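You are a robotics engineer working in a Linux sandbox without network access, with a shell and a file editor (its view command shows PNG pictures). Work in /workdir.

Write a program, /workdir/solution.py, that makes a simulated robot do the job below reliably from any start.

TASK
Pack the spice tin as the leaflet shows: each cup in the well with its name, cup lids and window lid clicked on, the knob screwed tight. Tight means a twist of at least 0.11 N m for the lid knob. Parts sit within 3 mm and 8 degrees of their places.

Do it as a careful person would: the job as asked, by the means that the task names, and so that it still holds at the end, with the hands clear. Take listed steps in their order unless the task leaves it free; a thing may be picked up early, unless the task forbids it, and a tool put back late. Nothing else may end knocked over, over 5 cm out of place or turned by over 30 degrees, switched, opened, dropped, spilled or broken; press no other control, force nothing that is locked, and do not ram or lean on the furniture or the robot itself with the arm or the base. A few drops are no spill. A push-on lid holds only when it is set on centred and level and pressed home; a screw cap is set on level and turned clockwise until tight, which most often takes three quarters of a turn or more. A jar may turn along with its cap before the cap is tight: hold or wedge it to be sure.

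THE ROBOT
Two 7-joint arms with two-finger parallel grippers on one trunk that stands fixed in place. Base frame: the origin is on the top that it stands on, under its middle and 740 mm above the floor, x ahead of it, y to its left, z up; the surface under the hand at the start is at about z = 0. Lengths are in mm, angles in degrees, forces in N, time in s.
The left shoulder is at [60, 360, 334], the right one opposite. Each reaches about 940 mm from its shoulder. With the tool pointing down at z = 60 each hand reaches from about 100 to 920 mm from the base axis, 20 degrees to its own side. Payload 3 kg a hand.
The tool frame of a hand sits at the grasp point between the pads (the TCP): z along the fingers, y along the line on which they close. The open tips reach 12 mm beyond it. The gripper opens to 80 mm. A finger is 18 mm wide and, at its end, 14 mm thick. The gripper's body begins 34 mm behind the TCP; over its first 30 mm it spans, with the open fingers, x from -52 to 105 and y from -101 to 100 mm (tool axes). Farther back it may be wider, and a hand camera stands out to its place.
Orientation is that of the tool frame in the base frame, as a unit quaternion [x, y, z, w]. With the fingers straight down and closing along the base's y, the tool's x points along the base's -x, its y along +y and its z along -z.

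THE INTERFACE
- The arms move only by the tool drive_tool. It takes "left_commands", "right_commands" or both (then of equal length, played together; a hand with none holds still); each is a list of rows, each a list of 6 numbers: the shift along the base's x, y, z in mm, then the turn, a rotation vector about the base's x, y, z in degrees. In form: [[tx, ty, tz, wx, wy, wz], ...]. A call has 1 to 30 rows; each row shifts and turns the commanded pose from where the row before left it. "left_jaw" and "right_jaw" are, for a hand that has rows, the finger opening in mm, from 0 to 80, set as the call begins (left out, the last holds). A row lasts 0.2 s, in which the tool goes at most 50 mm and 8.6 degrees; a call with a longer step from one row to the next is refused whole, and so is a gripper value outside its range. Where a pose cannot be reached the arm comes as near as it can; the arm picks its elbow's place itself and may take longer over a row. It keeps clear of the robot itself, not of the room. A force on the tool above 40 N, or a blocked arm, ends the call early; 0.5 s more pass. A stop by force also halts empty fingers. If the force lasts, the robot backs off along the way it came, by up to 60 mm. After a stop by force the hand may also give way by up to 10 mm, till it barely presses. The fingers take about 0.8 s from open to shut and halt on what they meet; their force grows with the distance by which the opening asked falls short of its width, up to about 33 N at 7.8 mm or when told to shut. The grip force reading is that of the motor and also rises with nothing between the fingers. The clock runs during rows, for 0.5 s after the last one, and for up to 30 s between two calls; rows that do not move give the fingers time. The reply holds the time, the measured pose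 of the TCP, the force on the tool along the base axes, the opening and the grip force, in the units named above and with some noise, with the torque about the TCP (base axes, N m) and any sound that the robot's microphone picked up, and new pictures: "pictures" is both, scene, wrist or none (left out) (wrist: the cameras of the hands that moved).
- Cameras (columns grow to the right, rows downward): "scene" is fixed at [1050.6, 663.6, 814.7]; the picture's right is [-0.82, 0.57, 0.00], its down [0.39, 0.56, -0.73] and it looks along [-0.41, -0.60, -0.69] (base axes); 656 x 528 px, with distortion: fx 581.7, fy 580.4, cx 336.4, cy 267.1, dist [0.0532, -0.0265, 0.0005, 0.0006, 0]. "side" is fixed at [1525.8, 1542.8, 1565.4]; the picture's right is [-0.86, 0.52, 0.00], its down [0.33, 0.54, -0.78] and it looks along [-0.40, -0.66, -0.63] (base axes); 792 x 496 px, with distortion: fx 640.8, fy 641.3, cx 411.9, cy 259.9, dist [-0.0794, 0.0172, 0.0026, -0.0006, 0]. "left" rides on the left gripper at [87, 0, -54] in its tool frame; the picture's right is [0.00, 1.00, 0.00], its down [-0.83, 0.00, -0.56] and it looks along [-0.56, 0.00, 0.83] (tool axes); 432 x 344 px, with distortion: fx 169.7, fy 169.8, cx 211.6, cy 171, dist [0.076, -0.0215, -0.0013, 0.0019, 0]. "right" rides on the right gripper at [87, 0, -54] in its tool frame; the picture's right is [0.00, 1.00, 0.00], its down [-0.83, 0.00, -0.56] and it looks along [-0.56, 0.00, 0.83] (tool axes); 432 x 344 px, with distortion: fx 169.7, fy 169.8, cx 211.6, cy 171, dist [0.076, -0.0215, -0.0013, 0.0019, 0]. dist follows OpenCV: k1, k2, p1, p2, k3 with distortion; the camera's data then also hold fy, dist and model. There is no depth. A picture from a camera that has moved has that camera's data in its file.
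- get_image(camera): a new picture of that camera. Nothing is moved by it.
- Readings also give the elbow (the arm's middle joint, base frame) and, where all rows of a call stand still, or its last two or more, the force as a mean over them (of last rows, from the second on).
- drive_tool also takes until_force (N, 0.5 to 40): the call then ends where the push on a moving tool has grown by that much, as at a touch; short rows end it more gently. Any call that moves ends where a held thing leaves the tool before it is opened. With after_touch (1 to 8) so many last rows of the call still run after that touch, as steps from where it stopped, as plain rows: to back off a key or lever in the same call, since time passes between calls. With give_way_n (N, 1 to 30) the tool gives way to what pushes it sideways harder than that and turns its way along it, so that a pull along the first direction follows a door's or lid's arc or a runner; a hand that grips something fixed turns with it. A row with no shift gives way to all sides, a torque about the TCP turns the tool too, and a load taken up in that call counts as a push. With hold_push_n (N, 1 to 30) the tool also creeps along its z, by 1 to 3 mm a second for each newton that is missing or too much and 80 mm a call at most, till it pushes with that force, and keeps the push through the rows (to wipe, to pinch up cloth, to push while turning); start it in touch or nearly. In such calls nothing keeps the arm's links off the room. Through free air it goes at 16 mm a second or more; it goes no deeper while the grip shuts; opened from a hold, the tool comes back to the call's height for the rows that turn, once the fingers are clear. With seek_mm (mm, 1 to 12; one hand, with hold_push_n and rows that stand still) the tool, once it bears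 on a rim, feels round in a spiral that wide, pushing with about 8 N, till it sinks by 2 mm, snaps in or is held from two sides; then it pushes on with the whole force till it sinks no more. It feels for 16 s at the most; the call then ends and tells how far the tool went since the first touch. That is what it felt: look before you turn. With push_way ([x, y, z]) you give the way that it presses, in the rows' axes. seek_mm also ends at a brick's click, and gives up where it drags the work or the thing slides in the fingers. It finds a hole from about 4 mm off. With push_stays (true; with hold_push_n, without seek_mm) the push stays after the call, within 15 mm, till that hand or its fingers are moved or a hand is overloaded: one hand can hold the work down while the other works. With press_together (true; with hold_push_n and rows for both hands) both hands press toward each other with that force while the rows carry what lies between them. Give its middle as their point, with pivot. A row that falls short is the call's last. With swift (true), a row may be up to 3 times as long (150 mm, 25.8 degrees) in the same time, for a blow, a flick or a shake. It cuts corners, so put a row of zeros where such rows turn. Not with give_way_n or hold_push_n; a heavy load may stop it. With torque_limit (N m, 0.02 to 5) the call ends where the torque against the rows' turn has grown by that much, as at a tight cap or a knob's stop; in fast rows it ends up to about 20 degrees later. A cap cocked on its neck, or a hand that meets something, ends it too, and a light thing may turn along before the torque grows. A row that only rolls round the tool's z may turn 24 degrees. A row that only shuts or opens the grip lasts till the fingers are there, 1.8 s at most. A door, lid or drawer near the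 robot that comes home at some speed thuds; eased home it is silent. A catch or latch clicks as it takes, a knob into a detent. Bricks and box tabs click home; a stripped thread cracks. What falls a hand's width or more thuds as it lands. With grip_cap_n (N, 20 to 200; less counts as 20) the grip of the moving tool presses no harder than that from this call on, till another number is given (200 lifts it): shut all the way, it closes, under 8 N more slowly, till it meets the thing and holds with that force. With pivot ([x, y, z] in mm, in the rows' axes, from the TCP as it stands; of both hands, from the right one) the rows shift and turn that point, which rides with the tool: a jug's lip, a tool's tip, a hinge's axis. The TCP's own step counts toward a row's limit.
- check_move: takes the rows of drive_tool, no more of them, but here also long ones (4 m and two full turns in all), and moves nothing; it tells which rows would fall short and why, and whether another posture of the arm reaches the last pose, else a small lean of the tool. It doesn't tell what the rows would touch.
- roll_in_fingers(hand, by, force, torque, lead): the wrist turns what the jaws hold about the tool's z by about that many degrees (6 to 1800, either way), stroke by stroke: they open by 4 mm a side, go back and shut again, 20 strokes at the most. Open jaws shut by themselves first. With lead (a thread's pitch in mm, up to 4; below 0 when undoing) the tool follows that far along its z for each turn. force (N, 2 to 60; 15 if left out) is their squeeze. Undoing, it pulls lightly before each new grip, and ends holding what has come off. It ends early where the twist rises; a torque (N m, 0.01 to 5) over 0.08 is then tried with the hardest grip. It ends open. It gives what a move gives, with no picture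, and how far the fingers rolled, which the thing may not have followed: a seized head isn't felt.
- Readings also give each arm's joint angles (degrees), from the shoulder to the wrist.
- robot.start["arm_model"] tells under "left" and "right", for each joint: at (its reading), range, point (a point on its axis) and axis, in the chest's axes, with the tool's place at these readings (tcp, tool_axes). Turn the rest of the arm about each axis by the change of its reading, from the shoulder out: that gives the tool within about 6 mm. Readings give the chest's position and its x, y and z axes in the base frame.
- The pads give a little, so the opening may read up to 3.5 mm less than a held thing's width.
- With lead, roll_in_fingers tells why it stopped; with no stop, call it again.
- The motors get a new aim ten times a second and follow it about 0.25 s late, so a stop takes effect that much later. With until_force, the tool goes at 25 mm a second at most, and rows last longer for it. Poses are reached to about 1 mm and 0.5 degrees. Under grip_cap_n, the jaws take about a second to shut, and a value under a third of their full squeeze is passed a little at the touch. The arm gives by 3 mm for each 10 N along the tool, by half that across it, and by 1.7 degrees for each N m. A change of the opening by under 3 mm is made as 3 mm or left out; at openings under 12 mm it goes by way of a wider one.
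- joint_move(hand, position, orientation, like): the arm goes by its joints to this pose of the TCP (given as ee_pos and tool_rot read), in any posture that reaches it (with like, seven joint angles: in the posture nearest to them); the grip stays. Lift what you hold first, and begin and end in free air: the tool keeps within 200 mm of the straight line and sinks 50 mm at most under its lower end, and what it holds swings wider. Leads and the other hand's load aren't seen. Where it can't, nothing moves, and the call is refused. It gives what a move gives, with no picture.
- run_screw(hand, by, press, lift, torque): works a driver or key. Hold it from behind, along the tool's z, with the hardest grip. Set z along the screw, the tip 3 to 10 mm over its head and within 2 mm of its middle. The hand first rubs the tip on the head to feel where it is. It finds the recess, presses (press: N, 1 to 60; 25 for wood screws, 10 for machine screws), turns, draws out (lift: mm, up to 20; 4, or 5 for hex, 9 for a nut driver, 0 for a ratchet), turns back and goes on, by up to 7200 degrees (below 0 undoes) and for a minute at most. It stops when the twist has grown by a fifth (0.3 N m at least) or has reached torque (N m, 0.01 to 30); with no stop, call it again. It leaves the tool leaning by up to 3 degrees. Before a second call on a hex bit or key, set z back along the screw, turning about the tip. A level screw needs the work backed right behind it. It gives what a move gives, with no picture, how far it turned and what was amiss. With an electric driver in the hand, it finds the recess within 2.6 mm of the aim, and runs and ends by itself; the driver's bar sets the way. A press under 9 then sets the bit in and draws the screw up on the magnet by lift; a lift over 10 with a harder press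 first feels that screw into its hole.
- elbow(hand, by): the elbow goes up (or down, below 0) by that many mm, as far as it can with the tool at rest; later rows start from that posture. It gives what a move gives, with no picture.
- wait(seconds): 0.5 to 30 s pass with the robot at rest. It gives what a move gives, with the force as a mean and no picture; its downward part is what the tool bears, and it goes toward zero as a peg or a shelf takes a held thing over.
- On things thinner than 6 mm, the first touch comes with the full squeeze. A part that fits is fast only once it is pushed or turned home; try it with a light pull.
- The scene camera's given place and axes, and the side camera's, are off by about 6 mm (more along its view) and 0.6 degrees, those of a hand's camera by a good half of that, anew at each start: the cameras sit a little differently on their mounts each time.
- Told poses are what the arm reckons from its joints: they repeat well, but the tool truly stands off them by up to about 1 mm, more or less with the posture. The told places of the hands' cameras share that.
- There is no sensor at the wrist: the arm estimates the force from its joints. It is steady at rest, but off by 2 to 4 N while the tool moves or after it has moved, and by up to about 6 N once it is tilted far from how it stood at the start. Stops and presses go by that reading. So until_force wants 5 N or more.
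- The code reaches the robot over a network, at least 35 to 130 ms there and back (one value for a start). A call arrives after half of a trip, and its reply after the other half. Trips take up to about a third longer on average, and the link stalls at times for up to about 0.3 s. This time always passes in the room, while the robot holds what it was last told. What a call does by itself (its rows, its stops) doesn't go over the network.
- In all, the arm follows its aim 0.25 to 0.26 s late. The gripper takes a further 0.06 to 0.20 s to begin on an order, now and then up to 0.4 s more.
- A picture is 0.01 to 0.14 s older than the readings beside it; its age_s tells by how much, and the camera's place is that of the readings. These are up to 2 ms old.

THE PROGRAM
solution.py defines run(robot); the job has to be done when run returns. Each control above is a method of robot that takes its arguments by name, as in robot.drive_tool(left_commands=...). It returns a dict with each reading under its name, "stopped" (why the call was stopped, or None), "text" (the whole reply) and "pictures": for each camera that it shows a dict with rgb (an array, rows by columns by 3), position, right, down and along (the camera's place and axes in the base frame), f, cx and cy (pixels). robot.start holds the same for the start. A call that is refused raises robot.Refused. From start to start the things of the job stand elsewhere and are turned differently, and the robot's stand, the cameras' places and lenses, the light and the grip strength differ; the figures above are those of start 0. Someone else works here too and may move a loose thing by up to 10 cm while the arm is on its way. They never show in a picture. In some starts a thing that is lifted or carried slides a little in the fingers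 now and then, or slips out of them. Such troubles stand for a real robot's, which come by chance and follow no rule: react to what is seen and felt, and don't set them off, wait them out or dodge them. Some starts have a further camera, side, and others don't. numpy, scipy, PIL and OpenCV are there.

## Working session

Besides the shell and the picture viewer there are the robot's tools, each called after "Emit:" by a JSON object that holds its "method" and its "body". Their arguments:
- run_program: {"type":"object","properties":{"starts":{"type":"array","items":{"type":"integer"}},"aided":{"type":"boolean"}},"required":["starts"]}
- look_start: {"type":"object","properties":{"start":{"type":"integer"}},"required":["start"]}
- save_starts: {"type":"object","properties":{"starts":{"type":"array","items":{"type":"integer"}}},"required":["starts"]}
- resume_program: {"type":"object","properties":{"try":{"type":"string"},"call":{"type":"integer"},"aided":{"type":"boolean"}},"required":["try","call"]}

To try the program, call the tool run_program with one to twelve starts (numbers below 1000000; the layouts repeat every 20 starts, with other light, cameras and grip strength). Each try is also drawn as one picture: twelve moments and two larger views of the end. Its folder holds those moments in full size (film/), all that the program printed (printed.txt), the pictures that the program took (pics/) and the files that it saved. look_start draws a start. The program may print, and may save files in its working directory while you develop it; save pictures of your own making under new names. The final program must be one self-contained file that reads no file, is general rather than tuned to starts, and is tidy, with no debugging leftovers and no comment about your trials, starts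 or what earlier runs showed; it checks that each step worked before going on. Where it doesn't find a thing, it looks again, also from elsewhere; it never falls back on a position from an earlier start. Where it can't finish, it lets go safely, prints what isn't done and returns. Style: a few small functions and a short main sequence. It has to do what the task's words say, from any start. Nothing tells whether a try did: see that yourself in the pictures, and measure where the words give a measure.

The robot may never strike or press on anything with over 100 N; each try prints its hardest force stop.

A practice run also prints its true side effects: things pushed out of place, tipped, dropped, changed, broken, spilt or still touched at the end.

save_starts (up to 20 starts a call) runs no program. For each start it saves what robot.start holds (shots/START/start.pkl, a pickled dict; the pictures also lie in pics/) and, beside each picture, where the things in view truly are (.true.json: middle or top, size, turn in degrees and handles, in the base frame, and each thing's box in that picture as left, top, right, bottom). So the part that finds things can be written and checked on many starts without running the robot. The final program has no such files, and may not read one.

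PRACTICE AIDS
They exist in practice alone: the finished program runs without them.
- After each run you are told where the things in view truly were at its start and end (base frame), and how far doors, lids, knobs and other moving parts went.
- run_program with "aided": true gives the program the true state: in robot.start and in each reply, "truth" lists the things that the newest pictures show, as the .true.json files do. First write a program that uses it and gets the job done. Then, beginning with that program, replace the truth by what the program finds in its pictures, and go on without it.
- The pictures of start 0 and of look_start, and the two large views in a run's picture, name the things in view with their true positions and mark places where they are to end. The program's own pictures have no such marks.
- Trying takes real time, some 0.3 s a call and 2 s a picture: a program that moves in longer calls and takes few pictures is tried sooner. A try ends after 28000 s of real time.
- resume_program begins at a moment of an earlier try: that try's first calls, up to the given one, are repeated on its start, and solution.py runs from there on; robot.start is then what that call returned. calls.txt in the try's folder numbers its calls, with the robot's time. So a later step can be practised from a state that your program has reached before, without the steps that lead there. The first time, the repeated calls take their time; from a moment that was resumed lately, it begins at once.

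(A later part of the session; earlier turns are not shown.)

```bash
cd /workdir && cat src/d_arm.py src/e_bench.py
```

```text
# ---------------------------------------------------------------- the arms

TRAVEL, LOW_CARRY, REACH, WRIST_OFFSET, WRIST_RANGE = 135.0, 45.0, (272.0, 700.0), 88.0, (-105.0, 195.0)
FREE_LEAN = 32.0  # a hand that leans further has to lean away from its shoulder, or the forearm comes too low
CAMERA, STILL = np.array([87.0, 0.0, -54.0]), [0.0] * 6
FOREARM_SWEEP = turned_piece((150, -152), (180, -168), (192, -207))  # where the forearm may end, in the tool's axes


def hand_pose(position, yaw, lean=0.0):
    """The fingers point down and the camera is on the side away from yaw; a lean lifts the camera."""
    matrix = pose(position, yaw)
    matrix[:3, :3] = matrix[:3, :3] @ Rotation.from_euler("y", 180 + lean, degrees=True).as_matrix()
    return matrix


def hand_yaw(tool):
    return heading(tool[:, 1]) - 90


def straightened(tool):
    return hand_pose(tool[:3, 3], hand_yaw(tool)) if tilt_of(tool) > FREE_LEAN else tool


def wrist_point(tool):
    return tool[:2, 3] - 210 * tool[:2, 2]


def hand_points(opening):
    """Points on the fingers, the gripper's body, the camera and the wrist, in the tool's axes."""
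    fingers = [(x, side * (opening / 2 + y), z) for x in (-9, 9) for side in (-1, 1)
               for y, z in ((0, 12.5), (14, 12.5), (14, 2), (20, -8), (26, -20))]
    body = [(side * x, y, z) for y in np.linspace(-102, 102, 13) for side in (-1, 1)
            for x, z in ((21, -34), (31, -52), (31, -78), (31, -104))]
    fittings = [(x, y, z) for y in (-22, 0, 22)
                for x, z in ((-52, -45), (-52, -70), (40, -62), (60, -62), (77, -53), (95, -49), (112, -62))]
    wrist = [(*(52 * along(yaw)), z) for yaw in range(0, 360, 45) for z in (-110, -150, -190)]
    return np.array(fingers + body + fittings + wrist)


def lowest_level(lean):
    """The least height of the TCP at which a leaning hand is clear of the table."""
    return 2.5 - carry(hand_pose([0, 0, 0], 0, lean), hand_points(60))[:, 2].min()


class Arm:
    def __init__(self, robot, name):
        self.robot, self.name, self.side = robot, name, 1 if name == "left" else -1
        self.shoulder = np.array([60.0, 360.0 * self.side])
        self.border = 130.0  # how far it may reach across the middle while the other arm is parked
        self.mount, self.sounds = np.zeros(6), ""
        self.held, self.grip = None, None
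        self.read(robot.start)

    def read(self, reply):
        self.tool = pose(reply[self.name + "_ee_pos"])
        self.tool[:3, :3] = Rotation.from_quat(reply[self.name + "_tool_rot"]).as_matrix()
        self.opening, self.push = reply[self.name + "_opening"], reply[self.name + "_contact_force"][2]
        self.swing = np.prod(np.sin(np.radians(reply[self.name + "_joint angles"][1:3])))
        self.stopped = reply.get("stopped") or ""
        self.sounds += str(reply.get("heard") or "")

    def look(self):
        picture = self.robot.get_image(camera=self.name)["pictures"][self.name]
        return View(picture, self.tool, self.opening, self.mount)

    def bearing(self, tool):
        return heading(tool[:2, 3] - self.shoulder)

    def wrist(self, tool):
        """The hand's turn against the line from the shoulder, counted as the last joint runs."""
        return wrap(self.side * (self.bearing(tool) - hand_yaw(tool)) - 45) + 45

    def upright(self, position, wrist):
        return hand_pose(position, self.bearing(pose(position)) - self.side * wrist)

    def reaches(self, tool):
        distance, wrist = np.linalg.norm(wrist_point(tool) - self.shoulder), self.wrist(tool)
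        return (REACH[0] + 25 * (wrist > 130) < distance < REACH[1] - WRIST_OFFSET * tool[2, 2]
                and WRIST_RANGE[0] < wrist < WRIST_RANGE[1] and self.side * tool[1, 3] > -self.border
                and (tilt_of(tool) < FREE_LEAN or abs(wrap(heading(-tool[:2, 2]) - self.bearing(tool))) < 35))

    def strain(self, tool):
        """A cost that grows with the reach, the wrist's turn, and the turn from where the hand is."""
        return (np.linalg.norm(tool[:2, 3] - self.shoulder) / 10 + abs(self.wrist(tool) - 20) / 15
                + abs(wrap(hand_yaw(tool) - hand_yaw(self.tool))) / 36)

    def rows(self, start, goal, step):
        """Rows from one pose to another that turn the way round which the wrist allows."""
        turn = self.bearing(goal) - self.bearing(start) - self.side * (self.wrist(goal) - self.wrist(start))
        first, last = (Rotation.from_matrix(end[:3, :3]) for end in (start, goal))
        tipping = (Rotation.from_euler("z", -turn, degrees=True) * last * first.inv()).as_rotvec(degrees=True)
        shift = goal[:3, 3] - start[:3, 3]
        count = int(max(np.linalg.norm(shift) / step, np.hypot(turn, np.linalg.norm(tipping)) / 8)) + 1
        shares = np.linspace(0, 1, count + 1)
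        turns = (Rotation.from_euler("z", turn * shares, degrees=True)
                 * Rotation.from_rotvec(np.outer(shares, tipping), degrees=True))
        return np.c_[np.tile(shift / count, (count, 1)), (turns[1:] * turns[:-1].inv()).as_rotvec(degrees=True)].tolist()

    def drive(self, rows, jaw=None, **options):
        """Plays the rows till they end or are stopped; notices when the hand has lost its load."""
        if jaw is not None:
            options[self.name + "_jaw"] = float(jaw)
        for start in range(0, len(rows), 30):
            self.read(self.robot.drive_tool(**{self.name + "_commands": rows[start:start + 30]}, **options))
            if self.held and ("left the tool" in self.stopped or self.opening < self.held.kind.width / 2):
                thing, self.held = self.held, None
                thing.pose = self.tool @ self.grip
                trace('SLIP', thing.name, self.tool[:3, 3], self.sounds[-12:])  #DBG
                raise Astray(self, thing)
            if self.stopped:
                break

    def go(self, *goals, step=None, within=3.0, rest=0, jaw=None):
        """Moves through free air by these poses, and makes up for what is missing at the last."""
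        step = step or (22 if self.held else 40)
        for _ in range(4):
            path = [self.tool, *goals]
            self.drive(sum((self.rows(*leg, step) for leg in zip(path, path[1:])), []) + [STILL] * rest, jaw)
            if self.stopped:
                raise OutOfReach(f"the {self.name} arm was stopped on its way")
            goals, miss = goals[-1:], np.linalg.norm(self.tool[:3, 3] - goals[-1][:3, 3])
            if miss < within:
                return
        if miss > 3:
            raise OutOfReach(f"the {self.name} arm does not get to its place")

    def rise(self, z):
        if self.tool[2, 3] < z - 3:
            self.go(raised(self.tool, z), step=12 if self.held else 20, within=15)

    def lift_elbow(self):
        """Brings the elbow back over the arm once it has swung toward the leaflet or the wall."""
        if abs(self.swing) > 0.3:
            before, tool = self.swing, self.tool  #DBG
            self.read(self.robot.elbow(hand=self.name, by=150))
            trace('   elbow', round(before, 2), round(self.swing, 2), (self.tool - tool)[:3, 3], self.stopped)  #DBG

    def low_level(self):
        """The tool's height at which the held thing just passes over what lies on the table."""
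        return LOW_CARRY + self.tool[2, 3] - (self.tool @ self.grip)[2, 3]

    def berth(self, goal):
        """How far from the tin's wall the tool has to stay to carry the held thing low to a goal."""
        return max(self.held.kind.radius, 105 if max(tilt_of(self.tool), tilt_of(goal)) > 10 else 42) + 15

    def feel_to(self, z, step):
        """Moves the tool to a height, or till it meets resistance; returns how far above that height it is."""
        self.drive(self.rows(self.tool, raised(self.tool, z), step), until_force=7.0)
        return self.tool[2, 3] - z

    def shut_on(self, thing, width):
        """Shuts the fingers on a thing; tells whether they hold it, and opens them again if not."""
        opening = self.opening
        self.drive([STILL], jaw=0)
        trace('  width', self.opening)  #DBG
        if self.stopped or abs(self.opening - width) > 3:
            self.drive([STILL] * 3, jaw=min(opening, 80))
            return False
        self.held = thing
        return True

    def pull_free(self):
        """Lifts the held thing a little; if it holds fast, lets it go where it was."""
        start, kind = self.tool[2, 3], self.held.kind
        if self.feel_to(start + 20, step=3) < -4:
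            self.feel_to(start, step=3)
            self.let_go(kind.opening)
            raise Trouble(f"the {kind.name} is stuck where it does not belong")

    def roll(self, by, torque):
        """Turns the knob in the fingers along its thread; returns how far they rolled."""
        reply = self.robot.roll_in_fingers(hand=self.name, by=by, force=20, torque=torque, lead=np.sign(by) * KNOB_PITCH)
        self.read(reply)
        return reply["fingers rolled"]

    def ease(self):
        if self.push > 3:
            self.drive([[0, 0, (self.push - 1) / 2.8, 0, 0, 0]])

    def let_go(self, opening):
        self.ease()
        self.held = None
        self.drive([STILL] * 3, jaw=opening)


# ---------------------------------------------------------------- what stands where

LEAFLET_TOP, LEAFLET_SLOPE = 272.0, 0.55  # the standing leaflet leans back, away from the tin


class Bench:
    """The two arms and what they have seen: the tin, what is packed in it, and the loose things."""

    def __init__(self, robot):
        self.arms = self.left, self.right = Arm(robot, "left"), Arm(robot, "right")
        self.tin, self.packed, self.middle = None, {}, 0.0
        self.things, self.overviews, self.tried = [], [], []
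        self.rim = TIN_OUTLINE

    def filled(self):
        return [name for name in SPICES if name in self.packed]

    def note_packed(self, key, kind, where):
        self.packed[key] = Thing(kind, key, np.linalg.inv(self.tin) @ where)

    def remeasure(self, key, views, guess):
        """Notes where near a guess the pictures show a packed part."""
        kind = self.packed[key].kind
        where, quality = best_fit(views, kind.tops, [guess], (2, 2, 0, 0, 0, 2 * (not kind.round)), (1, 0.8, 0.6))
        trace('  base', key, (np.linalg.inv(self.tin) @ where - self.packed[key].pose)[:2, 3], (where - self.tin)[:2, 3], round(quality, 2))  #DBG
        self.note_packed(key, kind, where if quality > 0.4 else guess)

    def home(self, arm):
        return hand_pose([470, arm.side * max(360, arm.side * self.middle + 380), 330], 0)

    def park(self, arm):
        if np.abs(arm.tool - self.home(arm)).max() > 15:
            self.travel(arm, self.home(arm))

    def other(self, arm):
        return self.right if arm is self.left else self.left

    def use(self, arm):
        self.park(self.other(arm))
        arm.border = abs(self.home(self.other(arm))[1, 3]) - 230
        return arm

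    def inward(self, point):
        """The nearest point that is well away from the leaflet and the table's ends."""
        return np.clip(point, [460, self.middle - 420], [900, self.middle + 420])

    def in_the_open(self, point):
        return (self.inward(point) == point).all()

    def travel(self, arm, goal, **options):
        """Goes above the things to a pose, and turns the hand only well away from the table's borders."""
        path = [straightened(arm.tool), straightened(goal)]
        if apart(*path) > 60 or abs(arm.wrist(goal) - arm.wrist(arm.tool)) > 25:
            path[1:1] = [nudged(end, [*(self.inward(end[:2, 3]) - end[:2, 3]), 0]) for end in path]
        way = np.vstack([np.linspace(start[:2, 3], end[:2, 3], 20) for start, end in zip(path, path[1:])])
        low = arm.held and max(tilt_of(arm.tool), tilt_of(goal)) < 27 and self.beside_tin(way, arm.berth(goal)).all()
        level = arm.low_level() if low else TRAVEL + 15 * ("window lid" in self.packed)
        path = path[int(tilt_of(arm.tool) <= FREE_LEAN):] + [goal] * int(tilt_of(goal) > FREE_LEAN)
        arm.rise(level)
        arm.lift_elbow()
        arm.go(*[raised(end, max(end[2, 3], level)) for end in path], within=8, **options)

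    def beside_tin(self, points, margin):
        return np.linalg.norm(points - self.tin[:2, 3], axis=-1) > TIN_RADIUS + margin

    def bring(self, arm, goal):
        """Carries the held thing toward a pose over the tin, low and over bare table as far as it can."""
        size = arm.held.kind.radius
        spots = np.array([(x, self.middle + y) for x in range(480, 721, 20) for y in range(-400, 401, 20)])
        low, high = (np.linspace(np.tile(end[:2, 3], (len(spots), 1)), spots, 30) for end in (arm.tool, goal))
        cost = np.where(self.beside_tin(low, arm.berth(goal) + 5).all(0), 0, np.inf)
        for way, weight in ((low, 1), (high, 2)):
            risky = ~self.beside_tin(way, size)
            for thing in self.things:
                risky |= np.linalg.norm(way - thing.pose[:2, 3], axis=-1) < thing.kind.radius + size
            cost += np.linalg.norm(way[-1] - way[0], axis=1) * (weight + 6 * risky.mean(0))
        stop = arm.upright([*spots[cost.argmin()], 0], arm.wrist(goal))
        if size < 50 and cost.min() < np.inf and arm.reaches(stop):
            self.travel(arm, stop)

    def look_from(self, arm, tool, **options):
        self.travel(arm, tool, rest=2, **options)
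        return arm.look()

    def notice(self, view):
        """Brings the list of loose things up to date with a picture; returns those that it shows."""
        view.hide(drum(self.tin, TIN_RADIUS + 2, TIN_RIM + 3))
        found = [thing for thing in find_things(view, self.things) if apart(thing.pose, self.tin) > TIN_RADIUS]

        def gone(thing):
            plain = view.shows(drum(thing.pose, min(thing.kind.radius, 60), thing.kind.height)).all()
            return plain and view.slant(thing.pose[:3, 3]) < 0.75 or any(
                apart(thing.pose, other.pose) < 25 and other.score > thing.score - 0.15 for other in found)

        self.things = distinct([thing for thing in self.things if not gone(thing)] + found)
        return [thing for thing in found if thing in self.things]

    def overview(self, arm, outward=False):
        """Pictures of the table on this arm's side of the tin, ahead or toward the table's end."""
        if outward:
            stations = [(x, y, 230, -85, 0) for x, y in ((620, 170), (620, 340), (620, 480), (400, 480), (400, 300))]
        else:
            stations = [(620, y, 215, 0, 0) for y in (100, 290, 480)] + [(440, y, 225, 0, 20) for y in (480, 270)]
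        for x, y, z, wrist, lean in stations:
            position = [x, self.middle + arm.side * y, z]
            tool = arm.upright(position, wrist) if outward else hand_pose(position, 0, lean)
            yield self.look_from(self.use(arm), tool, jaw=80)

    def survey(self, arm, outward=False):
        for view in self.overview(arm, outward):
            self.overviews.append(view)
            self.notice(view)
        trace('survey', [(t.name, t.pose[:2, 3].round(), round(float(t.score), 2)) for t in self.things])  #DBG

    def recall(self, name):
        """The loose thing of this name that is next to take, or None; looks over the table again if none is known."""
        for arm, outward in [(arm, outward) for outward in (False, True) for arm in self.arms[::-1]] + [(None, None)]:
            known = [thing for thing in self.things if thing.name == name]
            if known:
                best = max(thing.score for thing in known)
                return min((thing for thing in known if thing.score > best - 0.12),
                           key=lambda thing: apart(thing.pose, self.tin))
            if arm:
                self.survey(arm, outward)
        return None

    def off_table(self, points):
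        return np.min([view.off_table(points) for view in self.overviews], axis=0)

    def clearance(self, tool, opening, taken=None):
        """How far the hand at this pose stays from the tin's wall and from all parts but one."""
        points = carry(tool, hand_points(opening))
        outward = np.linalg.norm(points[:, :2] - self.tin[:2, 3], axis=1) - TIN_RADIUS
        gaps = [np.maximum(outward - 1 if self.beside_tin(tool[:2, 3], 0) else -outward - 3, points[:, 2] - TIN_RIM)]
        parts = [(thing.kind, thing.pose) for thing in self.things if thing is not taken]
        for kind, where in parts + [(thing.kind, self.tin @ thing.pose) for thing in self.packed.values()]:
            for x, y, radius, height in kind.body * int(apart(where, tool) < 250):
                offset = points - carry(where, np.array([x, y, height]))
                gaps.append(np.maximum(np.linalg.norm(offset[:, :2], axis=1) - radius, offset[:, 2]))
        return np.min(gaps)

    def hidden(self, tool, thing):
        """Whether the tin's wall stands between the camera of a hand at this pose and a thing beside it."""
        sight = np.linspace(carry(tool, CAMERA), thing.pose[:3, 3] + [0, 0, thing.kind.height / 2], 30)
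        return self.beside_tin(sight[-1, :2], 0) and (~self.beside_tin(sight[:, :2], 0) & (sight[:, 2] < TIN_RIM + 8)).any()

    def intrusion(self, tool):
        """How far the hand at this pose, or the forearm's end, juts into the leaflet or beyond the table's ends."""
        def feet(points):
            points = carry(tool, points)
            slid = np.minimum(points + points[:, 2:] * [LEAFLET_SLOPE, 0, -1], [560, np.inf, 0])
            return slid[(points[:, 2] < LEAFLET_TOP) & self.beside_tin(slid[:, :2], 10)]

        hand, forearm = feet(hand_points(60) * [1.15, 1.15, 1]), feet(FOREARM_SWEEP)
        hand = hand[(hand[:, 0] < 420) | (np.abs(hand[:, 1] - self.middle) > 480)]
        forearm = forearm[(forearm[:, 0] < 420) & (np.abs(forearm[:, 1] - self.middle) < 340)]
        return sum(weight * self.off_table(points).max() for points, weight in ((hand, 1), (forearm, 3)) if len(points))

    def tin_outline(self, view, tin):
        """The edges that the tin shows from above, with what is packed in it so far."""
        def shown(key):
            return moved(self.packed[key].kind.tops[0], self.packed[key].pose)

        if "window lid" in self.packed:
            return shown("window lid")
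        if "inner lid" in self.packed:
            inside = [shown("inner lid")]
        else:
            inside = [shown(name + " lid" if name + " lid" in self.packed else name) for name in self.filled()]
            inside.append(label_outline(view, tin, self.filled()))
        return np.vstack([self.rim, seen_inside(view, tin, np.vstack(inside))])

    def tin_guesses(self, view):
        """Groups of poses that the tin may have, the likeliest first."""
        yield around(self.tin, 3)
        if "inner lid" not in self.packed and (guess := find_open_tin(view, self.filled())) is not None:
            yield around(guess, 3)
        rings = ((107.7, 84.7), WINDOW_SEAT + 14.7) if "window lid" in self.packed else ((105.2,), TIN_RIM)
        for _, middle in find_rings(view, *rings, least=0.3)[:2]:
            yield [pose(middle, yaw_of(self.tin) + turn) for turn in sorted(range(-28, 29, 4), key=abs)]

    def track(self, view):
        """Finds the tin in a picture, where it was or elsewhere; tells whether it did."""
        spreads = (5, 5, 0, 0, 0, 3 * ("window lid" not in self.packed))
        fits = []
        for guesses in self.tin_guesses(view):
            fits += [fit([view], self.tin_outline(view, guess), guess, spreads) for guess in guesses]
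            tin, quality = max(fits, key=lambda result: result[1])
            if quality > 0.55:
                break
        trace('  track', tin[:2, 3], round(yaw_of(tin), 1), round(quality, 2), 'first', round(fits[0][1], 2), round(apart(fits[0][0], tin), 1))  #DBG
        if quality > 0.45:
            self.tin = tin
        return quality > 0.45


def find_tin(bench, arm):
    """Looks for the empty tin, first in the middle of the table and then beside it."""
    for x, y in ((540, -40), (640, -40), (540, 200), (540, -200), (440, 0)):
        tin = find_open_tin(bench.look_from(arm, hand_pose([x, y, 290], 0, 10), jaw=80))
        if tin is not None:
            return tin
    raise Trouble("the tin is not to be seen")


def views_of_tin(bench, arm):
    """Pictures of the open tin from all round."""
    views = []
    for wrist, z in ((-90, 135), (-25, 190), (45, 108), (115, 190), (180, 108)):
        tool = arm.upright([*bench.tin[:2, 3], z], wrist)
        views.append(bench.look_from(bench.use(arm), nudged(tool, [*(35 * along(hand_yaw(tool))), 0]), jaw=80))
    return views


def true_up(bench, arm):
    """Learns from the labels in the empty tin the error of a camera's mount, and where the light glints on the rim."""
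    for attempt in range(3):
        if bench.tin is None or attempt:
            bench.tin = find_tin(bench, bench.use(arm))
            bench.middle = bench.middle or bench.tin[1, 3]
        views = views_of_tin(bench, arm)
        try:
            arm.mount, bench.tin = calibrate(views)
        except Trouble:
            continue
        glint, quality = fit([view.remount(arm.mount) for view in views], TIN_OUTLINE, bench.tin)
        trace('glint', (glint - bench.tin)[:2, 3], quality)  #DBG
        if quality > 0.5:
            bench.rim = moved(TIN_OUTLINE, np.linalg.inv(bench.tin) @ glint)
        return
    raise Trouble(f"the {arm.name} camera could not be trued up on the tin's labels")


def measure_play(bench):
    """Finds the tin by its rim alone, and how the uppermost lids, which have some play, lie in it."""
    views = views_of_tin(bench, min(bench.arms, key=lambda arm: apart(arm.tool, bench.tin)))
    if bench.track(views[1]):
        contents, (tin, quality) = bench.tin, fit(views, bench.rim, bench.tin)
        trace('  rim', tin[:2, 3], (tin - contents)[:2, 3], round(quality, 2))  #DBG
        if quality > 0.35:
            bench.tin = tin
            for key in ["inner lid"] if "inner lid" in bench.packed else [name + " lid" for name in SPICES]:
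                bench.remeasure(key, views, contents @ bench.packed[key].pose)
```

```bash
cd /workdir && sed -n 1,330p src/f_steps.py
```

```text
# ---------------------------------------------------------------- taking and putting down

@dataclass
class Step:
    """One part to be packed."""
    key: str        # what it is called once it is in
    kind: Kind
    wanted: str     # the name of the loose thing
    base: str       # the packed part that it rests on, or None for the tin itself
    seat: np.ndarray  # its pose on that base
    entry: float    # the height over the seat at which it may first touch


@dataclass
class Grip:
    arm: Arm
    tool: np.ndarray
    opening: float
    width: float
    plain: bool     # whether the part can be packed as it is held
    blame: int = 12  # what it counts against a like grip that this one was tried


def seat_pose(bench, step):
    return bench.tin @ (bench.packed[step.base].pose if step.base else np.eye(4)) @ step.seat


def seat_turns(bench, step, seat):
    """The turns about its seat's axis with which a part may go in, the best first."""
    if step.kind is SCOOP:
        return [0]
    if step.kind is INNER_LID:
        return [0, 180]
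    if apart(seat, bench.tin) < 30:
        return sorted(range(0, 360, 60), key=lambda turn: abs(wrap(yaw_of(seat) + turn)))
    outward = heading(seat[:2, 3] - bench.tin[:2, 3]) - yaw_of(seat)
    return [outward + turn for turn in ((0, 180) if step.kind is CUP else (0, 25, -25, 180))]


def setting_pose(bench, step, arm, grip, seat):
    """The pose of the tool that holds the part on its seat, or None where this arm cannot."""
    for turn in seat_turns(bench, step, seat):
        tool = seat @ pose([0, 0], turn) @ np.linalg.inv(grip)
        if arm.reaches(tool):
            return tool
    return None


def grip_choices(thing):
    """Ways to take a thing: the tool's pose, the opening before and after, and how awkward it is."""
    kind = thing.kind
    ways = [(kind.grip, turn, kind.opening, kind.width, 0) for turn in range(0, 360, 180 if kind is SCOOP else 10)]
    if kind is SCOOP:
        ways += [((15, 0, kind.grip[2]), half + askew, 30 + 0.6 * abs(askew), kind.width, 10 + abs(askew))
                 for half in (0, 180) for askew in (0, -15, 15, -25, 25, -35, 35, -43, 43)]
        ways += [((0, 0, kind.grip[2]), turn, 80, 75, 60) for turn in (90, 270)]
    for point, turn, opening, width, awkward in ways:
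        for lean, rise in [(0, 0), (25, 2.5)] + [(0, 2.5), (0, 5)] * int(thing.pose[2, 3] > 2):
            tool = hand_pose(carry(thing.pose, np.array(point)) + [0, 0, rise], yaw_of(thing.pose) + turn, lean)
            crooked = np.degrees(abs(tool[:3, 1] @ thing.pose[:3, 2]))
            if crooked < 12:
                yield tool, opening, width, awkward + (lean or 6 * rise) + 2 * round(crooked)


def held_pose(thing, tool):
    """A thing's pose in the axes of the tool once the fingers have shut on it and turned it their way."""
    askew, where = hand_yaw(tool) - yaw_of(thing.pose), thing.pose
    if thing.kind.round:
        where = where @ pose([0, 0], askew)
    elif thing.kind is SCOOP:
        where = pose(tool[:2, 3], wrap(askew, 90)) @ pose(-tool[:2, 3]) @ where
    held = np.linalg.inv(tool) @ where
    held = nudged(np.eye(4), [0, 0, 0, np.degrees(np.arctan(held[1, 2] / held[2, 2])), 0, 0]) @ held
    return nudged(held, [0, -held[1, 3], 0])


def choose_grip(bench, step, thing, tried=()):
    """The grip that keeps the hand clear of everything, needs no second one if it can, and was not tried."""
    best, seat = (np.inf, None), seat_pose(bench, step)
    for tool, opening, width, awkward in grip_choices(thing):
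        arms = [arm for arm in bench.arms if arm.reaches(tool)]
        clearance = bench.clearance(tool, opening, thing) if arms else 0
        if clearance < 2.5:
            continue
        cost = awkward + 4 * bench.intrusion(tool) - 3 * min(clearance, 15)
        cost += 20 * bench.hidden(nudged(tool, [0, 0, 20]), thing)
        for arm in arms:
            plain = not awkward and setting_pose(bench, step, arm, held_pose(thing, tool), seat) is not None
            blame = sum(old.blame for old in tried if old.arm is arm and abs(arm.wrist(old.tool) - arm.wrist(tool)) < 25)
            best = min(best, (cost + arm.strain(tool) + blame + 70 * (not plain), Grip(arm, tool, opening, width, plain)),
                       key=lambda choice: choice[0])
    if best[1] is None:
        raise Trouble(f"no hand can get at the {thing.kind.name}")
    return best[1]


def take(bench, thing, grip):
    """Comes down to a thing, looks once more and shuts the fingers; tells whether they hold it."""
    arm, kind = grip.arm, thing.kind
    above = max(grip.tool[2, 3] + 12, thing.pose[2, 3] + kind.height + 22)
    arm.go(raised(grip.tool, above), step=14, rest=2, jaw=grip.opening)
    where, quality = locate(arm.look(), kind, thing.pose, kind.outlines[-1:])
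    trace('  second', (where - thing.pose)[:2, 3], round(wrap(yaw_of(where) - yaw_of(thing.pose)), 1), round(quality, 2))  #DBG
    if bench.hidden(arm.tool, thing):
        where = thing.pose
    elif quality < 0.42:
        return False
    tool, thing.pose = where @ np.linalg.inv(thing.pose) @ grip.tool, where
    arm.go(raised(tool, above), within=0.5)
    short = arm.feel_to(tool[2, 3], step=3.5)
    trace('  take', thing.name, tool[:3, 3], 'short', round(short, 1), arm.tool[:3, 3])  #DBG
    if short > 2:
        return False
    arm.grip = held_pose(thing, arm.tool)
    return arm.shut_on(thing, grip.width)


def free_spots(bench, arm):
    """Places on the table, near and roomy ones first, where the held thing is out of the way and easy to take."""
    size = arm.held.kind.radius
    nearest, margin = (560, 100) if arm.held.kind is KNOB else (440, size + 25)

    def room(spot):
        return min([apart(spot, thing.pose) - thing.kind.radius - size for thing in bench.things] + [45])

    def free(spot):
        return room(spot) > 20 and apart(spot, bench.tin) > 235 and not bench.off_table(drum(spot, margin, 0)).any()

    spots = [pose([x, bench.middle + y]) for x in range(nearest, 730, 20) for y in range(-460, 461, 20)]
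    return sorted(filter(free, spots), key=lambda spot: apart(spot, arm.tool) + apart(spot, bench.tin) - 10 * room(spot))


def aside_poses(bench, arm, step=None):
    """The poses at which the tool can set the held thing on the table; with a step, so that it can be packed from there."""
    kind, seat = arm.held.kind, step and seat_pose(bench, step)
    for spot in free_spots(bench, arm):
        where = pose(spot[:2, 3], yaw_of(seat if step and kind is SCOOP else arm.tool @ arm.grip))
        tools = [where @ pose([0, 0], turn) @ np.linalg.inv(arm.grip) for turn in sorted(range(-160, 181, 20), key=abs)]
        tools = [tool for tool in tools if arm.reaches(tool) and bench.clearance(tool, 80) > 8
                 and bench.intrusion(tool) < 10 and (tilt_of(tool) < 10 or bench.in_the_open(wrist_point(tool)))]
        if tools and (not step or choose_grip(bench, step, Thing(kind, "", tools[0] @ arm.grip)).plain):
            yield tools[0]


def put_aside(bench, arm, step=None):
    """Sets the held thing down on a free place of the table."""
    thing = arm.held
    for tool in chain(aside_poses(bench, arm, step), aside_poses(bench, arm)):
        trace('  aside', tool[:3, 3], round(tilt_of(tool)))  #DBG
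        bench.travel(arm, tool)
        if arm.feel_to(tool[2, 3] - 3, step=4) < 11:
            arm.let_go(min(80, arm.opening + 14))
            bench.things.append(Thing(thing.kind, thing.name, tool @ arm.grip))
            return
    raise Trouble(f"there is no free place for the {thing.kind.name}")


def fetch(bench, step):
    """Finds the step's part, looks at it again from close by and takes it; returns the arm that holds it."""
    for _ in range(12):
        thing = bench.recall(step.wanted)
        if thing is None:
            raise Astray(bench.right, Thing(step.kind, step.wanted, bench.tin))
        first = choose_grip(bench, step, thing, bench.tried)
        bench.tried.append(first)
        arm = bench.use(first.arm)
        view = bench.look_from(arm, raised(first.tool, step.kind.hover), jaw=80)
        seen = [other for other in bench.notice(view) if other.name == thing.name and apart(other.pose, thing.pose) < 15]
        trace(' fetch', step.key, arm.name, 'yaw', round(hand_yaw(first.tool)), 'plain', first.plain, thing.pose[:2, 3], [(t.pose[:2, 3], round(float(t.score), 2)) for t in seen])  #DBG
        if not seen:
            bench.things = [other for other in bench.things if other is not thing]
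            bench.notice(bench.look_from(arm, raised(arm.tool, 230)))
            continue
        thing = seen[0]
        grip = choose_grip(bench, step, thing, bench.tried[:-1])
        if grip.arm is not arm or abs(arm.wrist(grip.tool) - arm.wrist(first.tool)) > 35:
            continue
        arm.go(raised(grip.tool, arm.tool[2, 3]), jaw=grip.opening)
        if take(bench, thing, grip):
            bench.things.remove(thing)
            if grip.plain:
                return arm
            put_aside(bench, arm, step)
    raise Trouble(f"the {step.kind.name} could not be taken")


# ---------------------------------------------------------------- packing

def check_hold(arm, view):
    """Measures how the part lies in the fingers now, and hides it in the view; tells whether it was seen."""
    kind, expected = arm.held.kind, arm.tool @ arm.grip
    how = (3, 0.1, 0.7, 0, 1, 0), (2.5, 1.5, 1, 0.6)
    where, quality = fit([view], kind.outlines[-1], expected, *how)
    if quality < 0.55:
        slides = [expected @ pose([x, 0, z]) for z in (0, -3) for x in (0, -4, 4)]
        where, quality = best_fit([view], kind.outlines[-1:], slides, *how)
    slid = np.linalg.norm((where - expected)[:3, 3]) > 2
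    trace('  hold', (np.linalg.inv(expected) @ where)[:3, 3], 'tilt', round(tilt_of(where), 1), round(quality, 2))  #DBG
    if quality > (0.5 if slid else 0.65):
        arm.grip = np.linalg.inv(arm.tool) @ where
    where = arm.tool @ arm.grip
    if kind.radius < 50:
        view.hide(drum(where, kind.radius + 1, kind.height) if kind is not SCOOP else
                  carry(where, np.array([(x, y, z) for x in (-39, 39) for y in (-10, 10) for z in (0, 14)])))
    else:
        for yaw in range(0, 360, 15):
            view.hide(carry(where, np.array([[*(radius * along(yaw + turn)), z] for radius in kind.rings[0]
                                             for turn in (-8, 8) for z in (-1, kind.rings[1] + 1)])))
    return quality > (0.5 if slid else 0.3)


def aim(bench, step, arm):
    """Holds the part over its seat and measures both; returns the tool's pose that seats it, or None."""
    hold_seen = False
    for height in (0, 0, 80, 0, 160, 0):
        tool = setting_pose(bench, step, arm, arm.grip, seat_pose(bench, step))
        if tool is None:
            break
        if arm.tool[2, 3] < arm.low_level() and bench.beside_tin(arm.tool[:2, 3], 0):
            bench.bring(arm, tool)
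        view = bench.look_from(arm, raised(tool, step.kind.hover + height))
        hold_seen |= check_hold(arm, view)
        if bench.track(view) and hold_seen:
            if step.base:
                bench.remeasure(step.base, [view], bench.tin @ bench.packed[step.base].pose)
            tool = setting_pose(bench, step, arm, arm.grip, seat_pose(bench, step))
            if tool is not None and not height and apart(tool, arm.tool) < 10:
                return tool
    return None


def set_in(arm, step, tool):
    """Lowers the part onto its seat; tells whether it got down there."""
    lowest = BODY_OVER_RIM if step.kind is CUP else 0
    arm.go(raised(tool, arm.tool[2, 3]))
    if arm.feel_to(tool[2, 3] + step.entry, step=5) > 3:
        return False
    arm.go(nudged(tool, [0, 0, step.entry]), within=0.4)
    trace('  entry', arm.tool[:3, 3] - tool[:3, 3])  #DBG
    arm.sounds = ""
    arm.feel_to(max(tool[2, 3] - 4, lowest), step=1.4)
    gap = arm.tool[2, 3] - max(tool[2, 3], lowest)
    trace('  set', tool[:3, 3], 'gap', round(gap, 1), arm.tool[:3, 3], arm.push, arm.sounds)  #DBG
    return gap < (2 if step.kind is CUP else 3.2)


def press_home(arm):
    """Pushes in small steps till the lid is heard to snap; tells whether it did."""
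    for _ in range(14):
        if "snap" in arm.sounds or "click" in arm.sounds:
            return True
        if arm.push > 31:
            break
        arm.drive([[0, 0, -1.5, 0, 0, 0]])
        trace('   press', arm.tool[:3, 3], arm.push, arm.sounds)  #DBG
    return False


def screw_tight(arm):
    """Turns the knob clockwise till a fresh grip turns it no more; takes it off if it jams early or runs free."""
    arm.ease()
    knob, arm.held, turned = arm.held, None, 0.0
    for _ in range(6):
        gained = arm.roll(720, KNOB_TWIST)
        turned += gained
        trace('   roll', turned, arm.tool[:3, 3], arm.stopped)  #DBG
        tight = "rose to the torque" in arm.stopped and gained < 30
        if tight and turned > KNOB_THREAD / 2:
            return True
        if tight or turned > 2 * KNOB_THREAD:
            break
    arm.roll(-min(turned, KNOB_THREAD) - 360, 2 * KNOB_TWIST)
    if not arm.shut_on(knob, KNOB.width):
        raise Astray(arm, knob)
    arm.pull_free()
    return False


def look_round(bench, arm, spot, heights):
    """Pictures of a spot from several sides, the first one with the hand turned as it is."""
    first = arm.wrist(arm.tool)
    way = -70 if first > 45 else 70
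    tools = [arm.upright([*spot, z], first + way * turn) for turn, z in zip((0, 1, 2), heights)]
    return [bench.look_from(arm, tool) for tool in tools if arm.reaches(tool)]


def accept(bench, step, where, quality):
    """Notes the part as packed if it was seen well and lies on its seat; tells whether it does."""
    seat, points = seat_pose(bench, step), step.kind.tops[0][:, :3]
    shift = carry(where, points).mean(0) - carry(seat, points).mean(0)
    rise = np.abs(carry(where, points) - carry(seat, points))[:, 2].max()
    turn = wrap(yaw_of(where) - yaw_of(seat), 360 if step.kind is SCOOP else 180) * (not step.kind.round)
    trace('  inspect', step.key, shift, 'rise', round(rise, 1), 'turn', round(turn, 1), round(quality, 2))  #DBG
    if quality > 0.45 and rise < 3.2 and np.linalg.norm(shift[:2]) < 3.2 and abs(turn) < 6:
        bench.note_packed(step.key, step.kind, nudged(seat, [*shift[:2], 0, 0, 0, turn]))
    return step.key in bench.packed


def fasten(bench, step, arm):
    """Makes the part fast on its seat and lets it go; tells whether it is packed."""
    thing, kind, seat = arm.held, step.kind, seat_pose(bench, step)
    thing.pose = arm.tool @ arm.grip
    if kind in LOOSE_FITS:
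        arm.let_go(arm.opening + (7 if kind is CUP else 11))
        views = look_round(bench, arm, seat[:2, 3], (kind.hover, kind.hover + 10))
        if not accept(bench, step, *locate_freely(views, kind, [seat])):
            raise Astray(arm, thing)
        return True
    if not (screw_tight(arm) if kind is KNOB else press_home(arm)):
        return False
    arm.let_go(kind.width + 12)
    bench.note_packed(step.key, kind, seat)
    return True


def put_in(bench, step, arm):
    """Brings the held part to its seat, if need be a little to each side, and makes it fast; else sets it aside."""
    refusals = 0
    for shift in ((0, 0), (-1.3, 0), (0, 1.3), (0, -1.3), (1.3, 0)):
        tool = aim(bench, step, arm) if refusals < 2 else None
        if tool is None:
            break
        if set_in(arm, step, nudged(tool, [*shift, 0])):
            if fasten(bench, step, arm):
                return
            refusals += 1
        trace('AGAIN', step.key)  #DBG
    trace('ASIDE', step.key)  #DBG
```

```bash
cd /workdir && sed -n 331,620p src/f_steps.py; cat dev/lib.py dev/wrap.py
```

```text
    put_aside(bench, arm, step)
    if step.kind is KNOB:
        raise Astray(arm, bench.things.pop())


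# ---------------------------------------------------------------- what has gone astray

def look_down(bench, arm, near):
    """Pictures of the table near a pose, one after the other from four sides."""
    spot = np.clip(near[:2, 3], [430, bench.middle - 450], [700, bench.middle + 450])
    for wrist, z in ((0, 210), (80, 190), (160, 190), (-80, 190)):
        yield bench.look_from(bench.use(arm), arm.upright([*spot, z], wrist), jaw=80)


def examine(bench, arm, thing, spot, floors=(0,), window=20):
    """Looks at a spot aslant from all round; returns the pose in which the part may rest there, and how well it fits."""
    arm = min(bench.arms, key=lambda other: apart(spot, pose(other.shoulder)) - 99 * (other is arm))
    views = []
    for wrist in (-90, 0, 90, 180):
        tool = arm.upright(spot[:3, 3] + [0, 0, 125], wrist) @ pose([40, 0])
        tool[:2, 3] = bench.inward(tool[:2, 3])
        if arm.reaches(tool):
            views.append(bench.look_from(bench.use(arm), tool, jaw=80))
    views = [view for view in views if view.shows(drum(spot, 20, 20)).all()]
    where, quality = tipped_pose(views, thing, spot[:2, 3], floors, window) if views else (None, 0)
    report(thing)  #DBG
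    trace('TIPPED', spot[:3, 3], len(views), where is not None and (carry(where, np.array([0, 0, thing.kind.height / 2])), where[:3, 2]), round(quality, 2))  #DBG
    return where, quality


def find_standing(bench, step, arm, thing):
    """The pose of a fallen part that looks as if it stood on the table, as a cup on its head does; or None."""
    known = [other for other in bench.things if other.kind is thing.kind]
    for view in look_down(bench, arm, thing.pose):
        report(thing)  #DBG
        for new in bench.notice(view):
            if new.kind is thing.kind and all(apart(new.pose, other.pose) > 15 for other in known):
                known.append(new)
                plain = new.name == thing.name and thing.kind is not SCOOP
                where, quality = (new.pose, 1) if plain else examine(bench, arm, thing, new.pose)
                if quality > 0.4 and (new.name == thing.name or where[2, 2] < 0):
                    bench.things.remove(new)
                    return where
    return None


def find_aslant(bench, step, arm, thing):
    """The pose of a part that has fallen into the tin or onto another, or None; notes it if it is on its seat."""
    bench.use(arm).rise(step.kind.hover)
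    arm.let_go(80)
    views = look_round(bench, arm, thing.pose[:2, 3], [step.kind.hover + 20] * 3)
    if not views:
        return None
    report(thing)  #DBG
    bench.track(views[0])
    others = [bench.tin @ other.pose for other in bench.packed.values() if other.kind is thing.kind]
    where, quality = search(views, thing.kind, thing.pose, others + [other.pose for other in bench.things])
    trace('FOUND', where[:3, 3], 'tilt', round(tilt_of(where)), round(quality, 2))  #DBG
    if quality < 0.58 or thing.kind is SCOOP and where[2, 3] < 8:
        return None
    if thing.kind is SCOOP: trace('  hollow', [round(float(hollowness([view], where)), 2) for view in views])  #DBG
    if thing.kind in LOOSE_FITS and (thing.kind is not SCOOP or hollowness(views, where) > HOLLOW):
        accept(bench, step, where, quality)
    return where


def spots_in(bench, view, thing):
    """The places on the table, the window lid or its stud where a picture shows an unknown thing like this part."""
    for other in bench.things:
        view.hide(drum(other.pose, 10 if other.kind is SCOOP else other.kind.radius, other.kind.height))
    floors = [(0, TIN_RADIUS + 5, np.inf)] + [(WINDOW_TOP, 15, TIN_RADIUS), (STUD_FOOT, 0, 10)] * (thing.kind is KNOB)
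    for floor, inner, outer in floors:
        for middle in patches(view, thing, floor + thing.kind.height / 2):
            spot = pose([*middle, floor])
            on_table = (view.off_table(drum(spot, thing.kind.radius + 15, 0)) == 0).mean() > 0.4
            if inner <= apart(spot, bench.tin) < outer and (floor or on_table):
                yield spot, [floor], 20


def resting_places(bench, arm, thing):
    """Where a tipped part may lie: near where it fell, in or on the tin, and all over the table."""
    for view in look_down(bench, arm, thing.pose):
        yield from spots_in(bench, view, thing)
    if thing.kind is CUP:
        yield bench.tin, range(4, 48, 4), 80
    for view in chain(look_down(bench, arm, bench.tin), *(bench.overview(other) for other in bench.arms)):
        yield from spots_in(bench, view, thing)


def find_tipped(bench, step, arm, thing):
    """The pose of a cup, a scoop or the knob, however it lies, or None."""
    tried, best = [], (None, 0.28)
    for spot, floors, window in resting_places(bench, arm, thing) if thing.kind in RESTING_TILTS else ():
        if all(np.abs(spot - other).max() > 12 for other in tried):
            tried.append(spot)
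            best = max(best, examine(bench, arm, thing, spot, floors, window), key=lambda result: result[1])
        if best[1] > 0.4:
            break
    return best[0]


def find_astray(bench, step, arm, thing, doubtful):
    """The pose of a part that has gone astray; doubtful tells that the last one found gave no grip."""
    if thing.kind is KNOB:
        finders = [find_tipped]
    elif doubtful:
        finders = [find_standing, find_tipped, find_aslant]
    elif bench.beside_tin(thing.pose[:2, 3], 0):
        finders = [find_standing, find_aslant, find_tipped]
    else:
        finders = [find_aslant, find_standing, find_tipped]
    for finder in finders:
        where = finder(bench, step, arm, thing)
        if where is not None:
            return where
    raise Trouble(f"the {thing.kind.name} that went astray is not to be found")


def leans(kind):
    return (-30, -15, 0, 15, 30) + (40, 50) * (kind is KNOB)


def tipped_holds(thing):
    """The poses of the tool that can hold a tipped part, each with its lean and the width between the fingers."""
    kind, axis = thing.kind, thing.pose[:3, 2]
    height, back, width = {CUP: (18, 6, CUP.width), SCOOP: (6.5, 9, 75),
                           KNOB: (-4.5, 0, 17) if axis[2] < -0.9 else (21, 0, KNOB.width)}[kind]
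    if kind is SCOOP:
        yaws = yaw_of(thing.pose) + np.array([90, 270])
    else:
        yaws = heading(axis) + np.arange(0, 360, 180 if abs(axis[2]) < 0.9 else 15)
    holds = list(product(yaws, leans(kind), [back], [width]))
    if kind is CUP and abs(axis[2]) < 0.2:
        holds += product(yaws + 90, [0], (6, 14, 21), [CUP.height])
    for yaw, lean, back, width in holds:
        tool = hand_pose(carry(thing.pose, np.array([0, 0, height])), yaw, lean) @ pose([0, 0, -back])
        rise = max(lowest_point(kind, thing.pose) + lowest_level(lean) - tool[2, 3], 0)
        if rise < 10:
            yield nudged(tool, [0, 0, rise]), lean, width


def set_downs(bench, thing, tool):
    """The poses over a spot at which the tool sets down a tipped part held so, each with a cost, the best first.

    Which end of a cup is which does not show in the tin, so from there it is only laid on the table.
    """
    choices, wanted = [], 90 * (thing.kind is CUP and not bench.beside_tin(thing.pose[:2, 3], 0))
    for lean in leans(thing.kind):
        where = hand_pose([0, 0, 0], 0, lean) @ np.linalg.inv(tool) @ thing.pose
        tilt, height = np.degrees(np.arccos(np.clip(where[2, 2], -1, 1))), -lowest_point(thing.kind, where)
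        drop = max(lowest_level(lean) - height, 0)
        cost = 2 * max(abs(tilt - wanted), 10) + 2 * drop + abs(lean) / 5
        choices.append((cost, hand_pose([0, 0, height + drop], 0, lean)))
    return sorted(choices, key=lambda choice: choice[0])


def righting_grip(bench, thing):
    """The grip from which leaning the hand best rights a tipped part."""
    choices = []
    for tool, lean, width in tipped_holds(thing):
        opening = min(80, width + 14)
        clearance = bench.clearance(tool, opening)
        cost = set_downs(bench, thing, tool)[0][0] + abs(lean) / 5 + 4 * bench.intrusion(tool) - 5 * min(clearance, 10)
        cost += 300 * (lean != 0 and not bench.in_the_open(wrist_point(tool)))
        cost += sum(5 * old.blame for old in bench.tried if np.abs(old.tool - tool)[:3, :3].max() < 0.3
                    and apart(old.tool, tool) < 5)
        choices += [(cost + arm.strain(tool), Grip(arm, tool, opening, width, False))
                    for arm in bench.arms if arm.reaches(tool) and clearance > 1]
    if not choices:
        raise Trouble(f"no hand can get at the fallen {thing.kind.name}")
    return min(choices, key=lambda choice: choice[0])[1]


def take_tipped(bench, thing):
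    """Tries to take a tipped part; returns the arm, which reckons that it holds it as it is to be set down."""
    grip = righting_grip(bench, thing)
    bench.tried.append(grip)
    arm = bench.use(grip.arm)
    trace('  right', arm.name, grip.tool[:3, 3], 'yaw', round(hand_yaw(grip.tool)), 'lean', round(tilt_of(grip.tool)), grip.width)  #DBG
    bench.travel(arm, grip.tool, jaw=grip.opening)
    arm.go(nudged(grip.tool, [0, 0, thing.kind.radius + 20]), step=14, within=0.7, rest=2)
    if arm.feel_to(grip.tool[2, 3], step=3.5) < 2 and arm.shut_on(thing, grip.width):
        for _, last in set_downs(bench, thing, arm.tool):
            arm.grip = np.linalg.inv(last)
            if next(aside_poses(bench, arm), None) is not None:
                break
    return arm


def take_aslant(bench, step, thing):
    """Tries to take a part that lies in the tin or on another; returns the arm."""
    grip = choose_grip(bench, step, thing, bench.tried)
    bench.tried.append(grip)
    bench.travel(bench.use(grip.arm), raised(grip.tool, step.kind.hover + 10), jaw=grip.opening)
    take(bench, thing, grip)
    return grip.arm


def recover(bench, step, arm, thing):
    """Sees to it that a part that has gone astray sits on its seat or stands on the table."""
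    misses = 0
    for _ in range(10):
        thing.pose = find_astray(bench, step, arm, thing, doubtful=misses % 3 == 2)
        upright = thing.pose[2, 2] > 0.7
        if step.key in bench.packed:
            return
        if thing.pose[2, 2] > 0.99 and thing.pose[2, 3] < 3:
            bench.things.append(thing)
            return
        ordinary = upright and thing.kind is not KNOB
        arm = take_aslant(bench, step, thing) if ordinary else take_tipped(bench, thing)
        misses = 0 if arm.held else misses + 1
        if arm.held:
            if thing.kind is KNOB and upright and thing.pose[2, 3] > WINDOW_TOP + 5 and fasten(bench, step, arm):
                return
            arm.pull_free()
            put_aside(bench, arm, step if ordinary else None)
            thing = bench.things.pop()
    raise Trouble(f"the {thing.kind.name} that went astray could not be stood up")


# ---------------------------------------------------------------- the job

def pack(bench, step):
    """Packs the step's part, with new tries where something goes wrong."""
    astray, hindrances, bench.tried = None, 0, []
    for _ in range(12):
        try:
            if astray:
                recover(bench, step, astray.arm, astray.thing)
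                astray = None
            for arm in bench.arms:
                if arm.held:
                    put_aside(bench, arm, step)
            if step.key not in bench.packed:
                if step.kind in (INNER_LID, WINDOW_LID):
                    measure_play(bench)
                put_in(bench, step, fetch(bench, step))
            if step.key in bench.packed:
                return
        except Astray as event:
            astray = event
        except OutOfReach as trouble:
            hindrances += 1
            if hindrances > 3:
                raise
            print(f"Trying another way, as {trouble}.")
            for grip in bench.tried[-1:]:
                grip.blame = 1000
    raise Trouble(f"the {step.kind.name} does not go into its place")


def leaflet():
    """The steps in the order of the leaflet."""
    steps = [Step(name, CUP, name, None, well_pose(np.eye(4), name), 12) for name in SPICES]
    steps += [Step(name + " lid", CUP_LID, "cup lid", name, pose([0, 0, CUP_LID_SEAT]), 9) for name in SPICES]
    steps += [Step("inner lid", INNER_LID, "inner lid", None, pose([0, 0, TIN_LEDGE]), 28)]
    steps += [Step(name + " scoop", SCOOP, "scoop", "inner lid", pose([-0.6, side * CRADLE_OFFSET, INNER_PLATE]), 9)
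              for name, side in (("first", -1), ("second", 1))]
    steps += [Step("window lid", WINDOW_LID, "window lid", None, pose([0, 0, WINDOW_SEAT]), 14)]
    return steps + [Step("knob", KNOB, "knob", "window lid", pose([0, 0, KNOB_START]), 14)]


def clear_away(bench):
    """Sets down what a hand still holds and takes both hands away."""
    for arm in sorted(bench.arms, key=lambda arm: arm.tool[2, 3]):
        try:
            if arm.held:
                put_aside(bench, arm)
            bench.park(arm)
        except (Trouble, arm.robot.Refused) as trouble:
            print("While clearing away:", trouble)


def run(robot):
    bench, steps = Bench(robot), leaflet()
    try:
        for arm in bench.arms:
            true_up(bench, arm)
            bench.survey(arm)
        for step in steps:
            pack(bench, step)
    except (Trouble, robot.Refused) as trouble:
        print(f"Stopped: {trouble}.")
        print("Not done:", ", ".join(step.key for step in steps if step.key not in bench.packed))
    clear_away(bench)
import pickle,sys,glob,time,types
sys.path.insert(0,'/workdir/dev')
import numpy as np, cv2
from mont import mont
np.set_printoptions(suppress=True,linewidth=170,precision=2)
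S=types.ModuleType('S'); sys.modules['S']=S
exec(compile(''.join(open(f).read() for f in sorted(glob.glob('/workdir/src/*.py'))),'main','exec'),S.__dict__)
def toolpose(st,h):
    T=np.eye(4); T[:3,:3]=S.Rotation.from_quat(st[h+'_tool_rot']).as_matrix(); T[:3,3]=st[h+'_ee_pos']; return T
def view(l,mount=np.zeros(6)):
    return S.View(l['pic'],toolpose(l['state'],l['cam']),l['state'][l['cam']+'_opening'],mount)
def draw(v,items,scale=3,crop=None,mask=False):
    im=v.rgb.copy()
    if mask: im[v.free==0]*=0.6
    im=cv2.resize(np.clip(im*1.2,0,255).astype(np.uint8),None,fx=scale,fy=scale,interpolation=cv2.INTER_CUBIC)
    U=[]
    for o,T in items:
        o,P,N=S.in_sight(v,o,T)
        for u in (v.project(P)+0.5)*scale-0.5: cv2.circle(im,(int(round(u[0])),int(round(u[1]))),0 if scale<3 else 1,(0,255,0),-1); U.append(u)
    if crop:
        c=((np.max(U,0)+np.min(U,0))/2).astype(int); im=cv2.getRectSubPix(im,(crop,crop),tuple(map(float,c)))
    return im
S.trace=lambda *a:None
def load(r): return pickle.load(open(f'/workdir/runs/{r}/log.pkl','rb'))


# ======== development wrapper
import pickle as _pk, time as _tm, traceback as _tb
np.set_printoptions(suppress=True, linewidth=200, precision=1, legacy='1.25')
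_LOG, _STATE = [], dict(n=0, t=0.0, pic=0, last={}, bench=None)
_OUT = open('trace.txt', 'w')
def trace(*a):
    head = f"[{_STATE['n']} p{_STATE['pic'] - 1} {_STATE['t']:.0f}s]"
    print(head, *a, file=_OUT, flush=True)
    if a[0].strip().isupper(): print(head, *a)
def report(thing):
    tr = _LOG[-1]['truth'] or []
    same = [t for t in tr if (t['name'] == thing.name + ' cup' if thing.kind is CUP else t['name'].endswith(thing.kind.name) or (thing.kind is KNOB and 'knob' in t['name']))]
    same.sort(key=lambda t: np.hypot(*(t['centre'][:2] - thing.pose[:2, 3])))
    trace('FELL', [(t['name'], t['centre'], t['tilt'], t['foot_top_z']) for t in same[:1]], 'tin', _STATE['bench'].tin[:2, 3])
class _Proxy:
    def __init__(s, r): s.r = r; s.start = r.start; s.Refused = r.Refused; _STATE['last'].update(r.start)
    def __getattr__(s, name):
        def call(**kw):
            rep = getattr(s.r, name)(**kw); _STATE['n'] += 1
            _STATE['last'].update({k: v for k, v in rep.items() if k != 'pictures'}); _STATE['t'] = _STATE['last']['time']
            if name == 'get_image':
                cam = kw['camera']; b = _STATE['bench']; arm = b and getattr(b, cam, None)
                _LOG.append(dict(cam=cam, n=_STATE['n'], pic=rep['pictures'][cam], truth=rep.get('truth'), state={k: v for k, v in _STATE['last'].items() if k not in ('pictures', 'arm_model', 'truth', 'text')},
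                                 mount=arm and arm.mount.copy(), held=arm and arm.held and arm.held.kind.name, grip=arm and arm.grip, tin=b and b.tin, packed=b and {k: v.pose for k, v in b.packed.items()}, tag=''))
                _STATE['pic'] += 1
            elif rep.get('stopped') and not any(k in rep['stopped'] for k in ('as much as was asked', 'left the tool', 'rose to the torque')): trace('STOP', rep['stopped'][:150], rep.get('stops so far'))
            if rep.get('heard') and rep['heard'] not in ('snap', 'thud'): trace('HEARD', rep['heard'])
            return rep
        return call
_run, _init = run, Bench.__init__
def _init2(self, robot): _init(self, robot); _STATE['bench'] = self
Bench.__init__ = _init2
def run(robot):
    try: _run(_Proxy(robot))
    except Exception: _tb.print_exc(); raise
    finally: _pk.dump(_LOG, open('log.pkl', 'wb')); trace('END', len(_STATE['bench'].packed), _STATE['last'].get('stops so far') or '')
```

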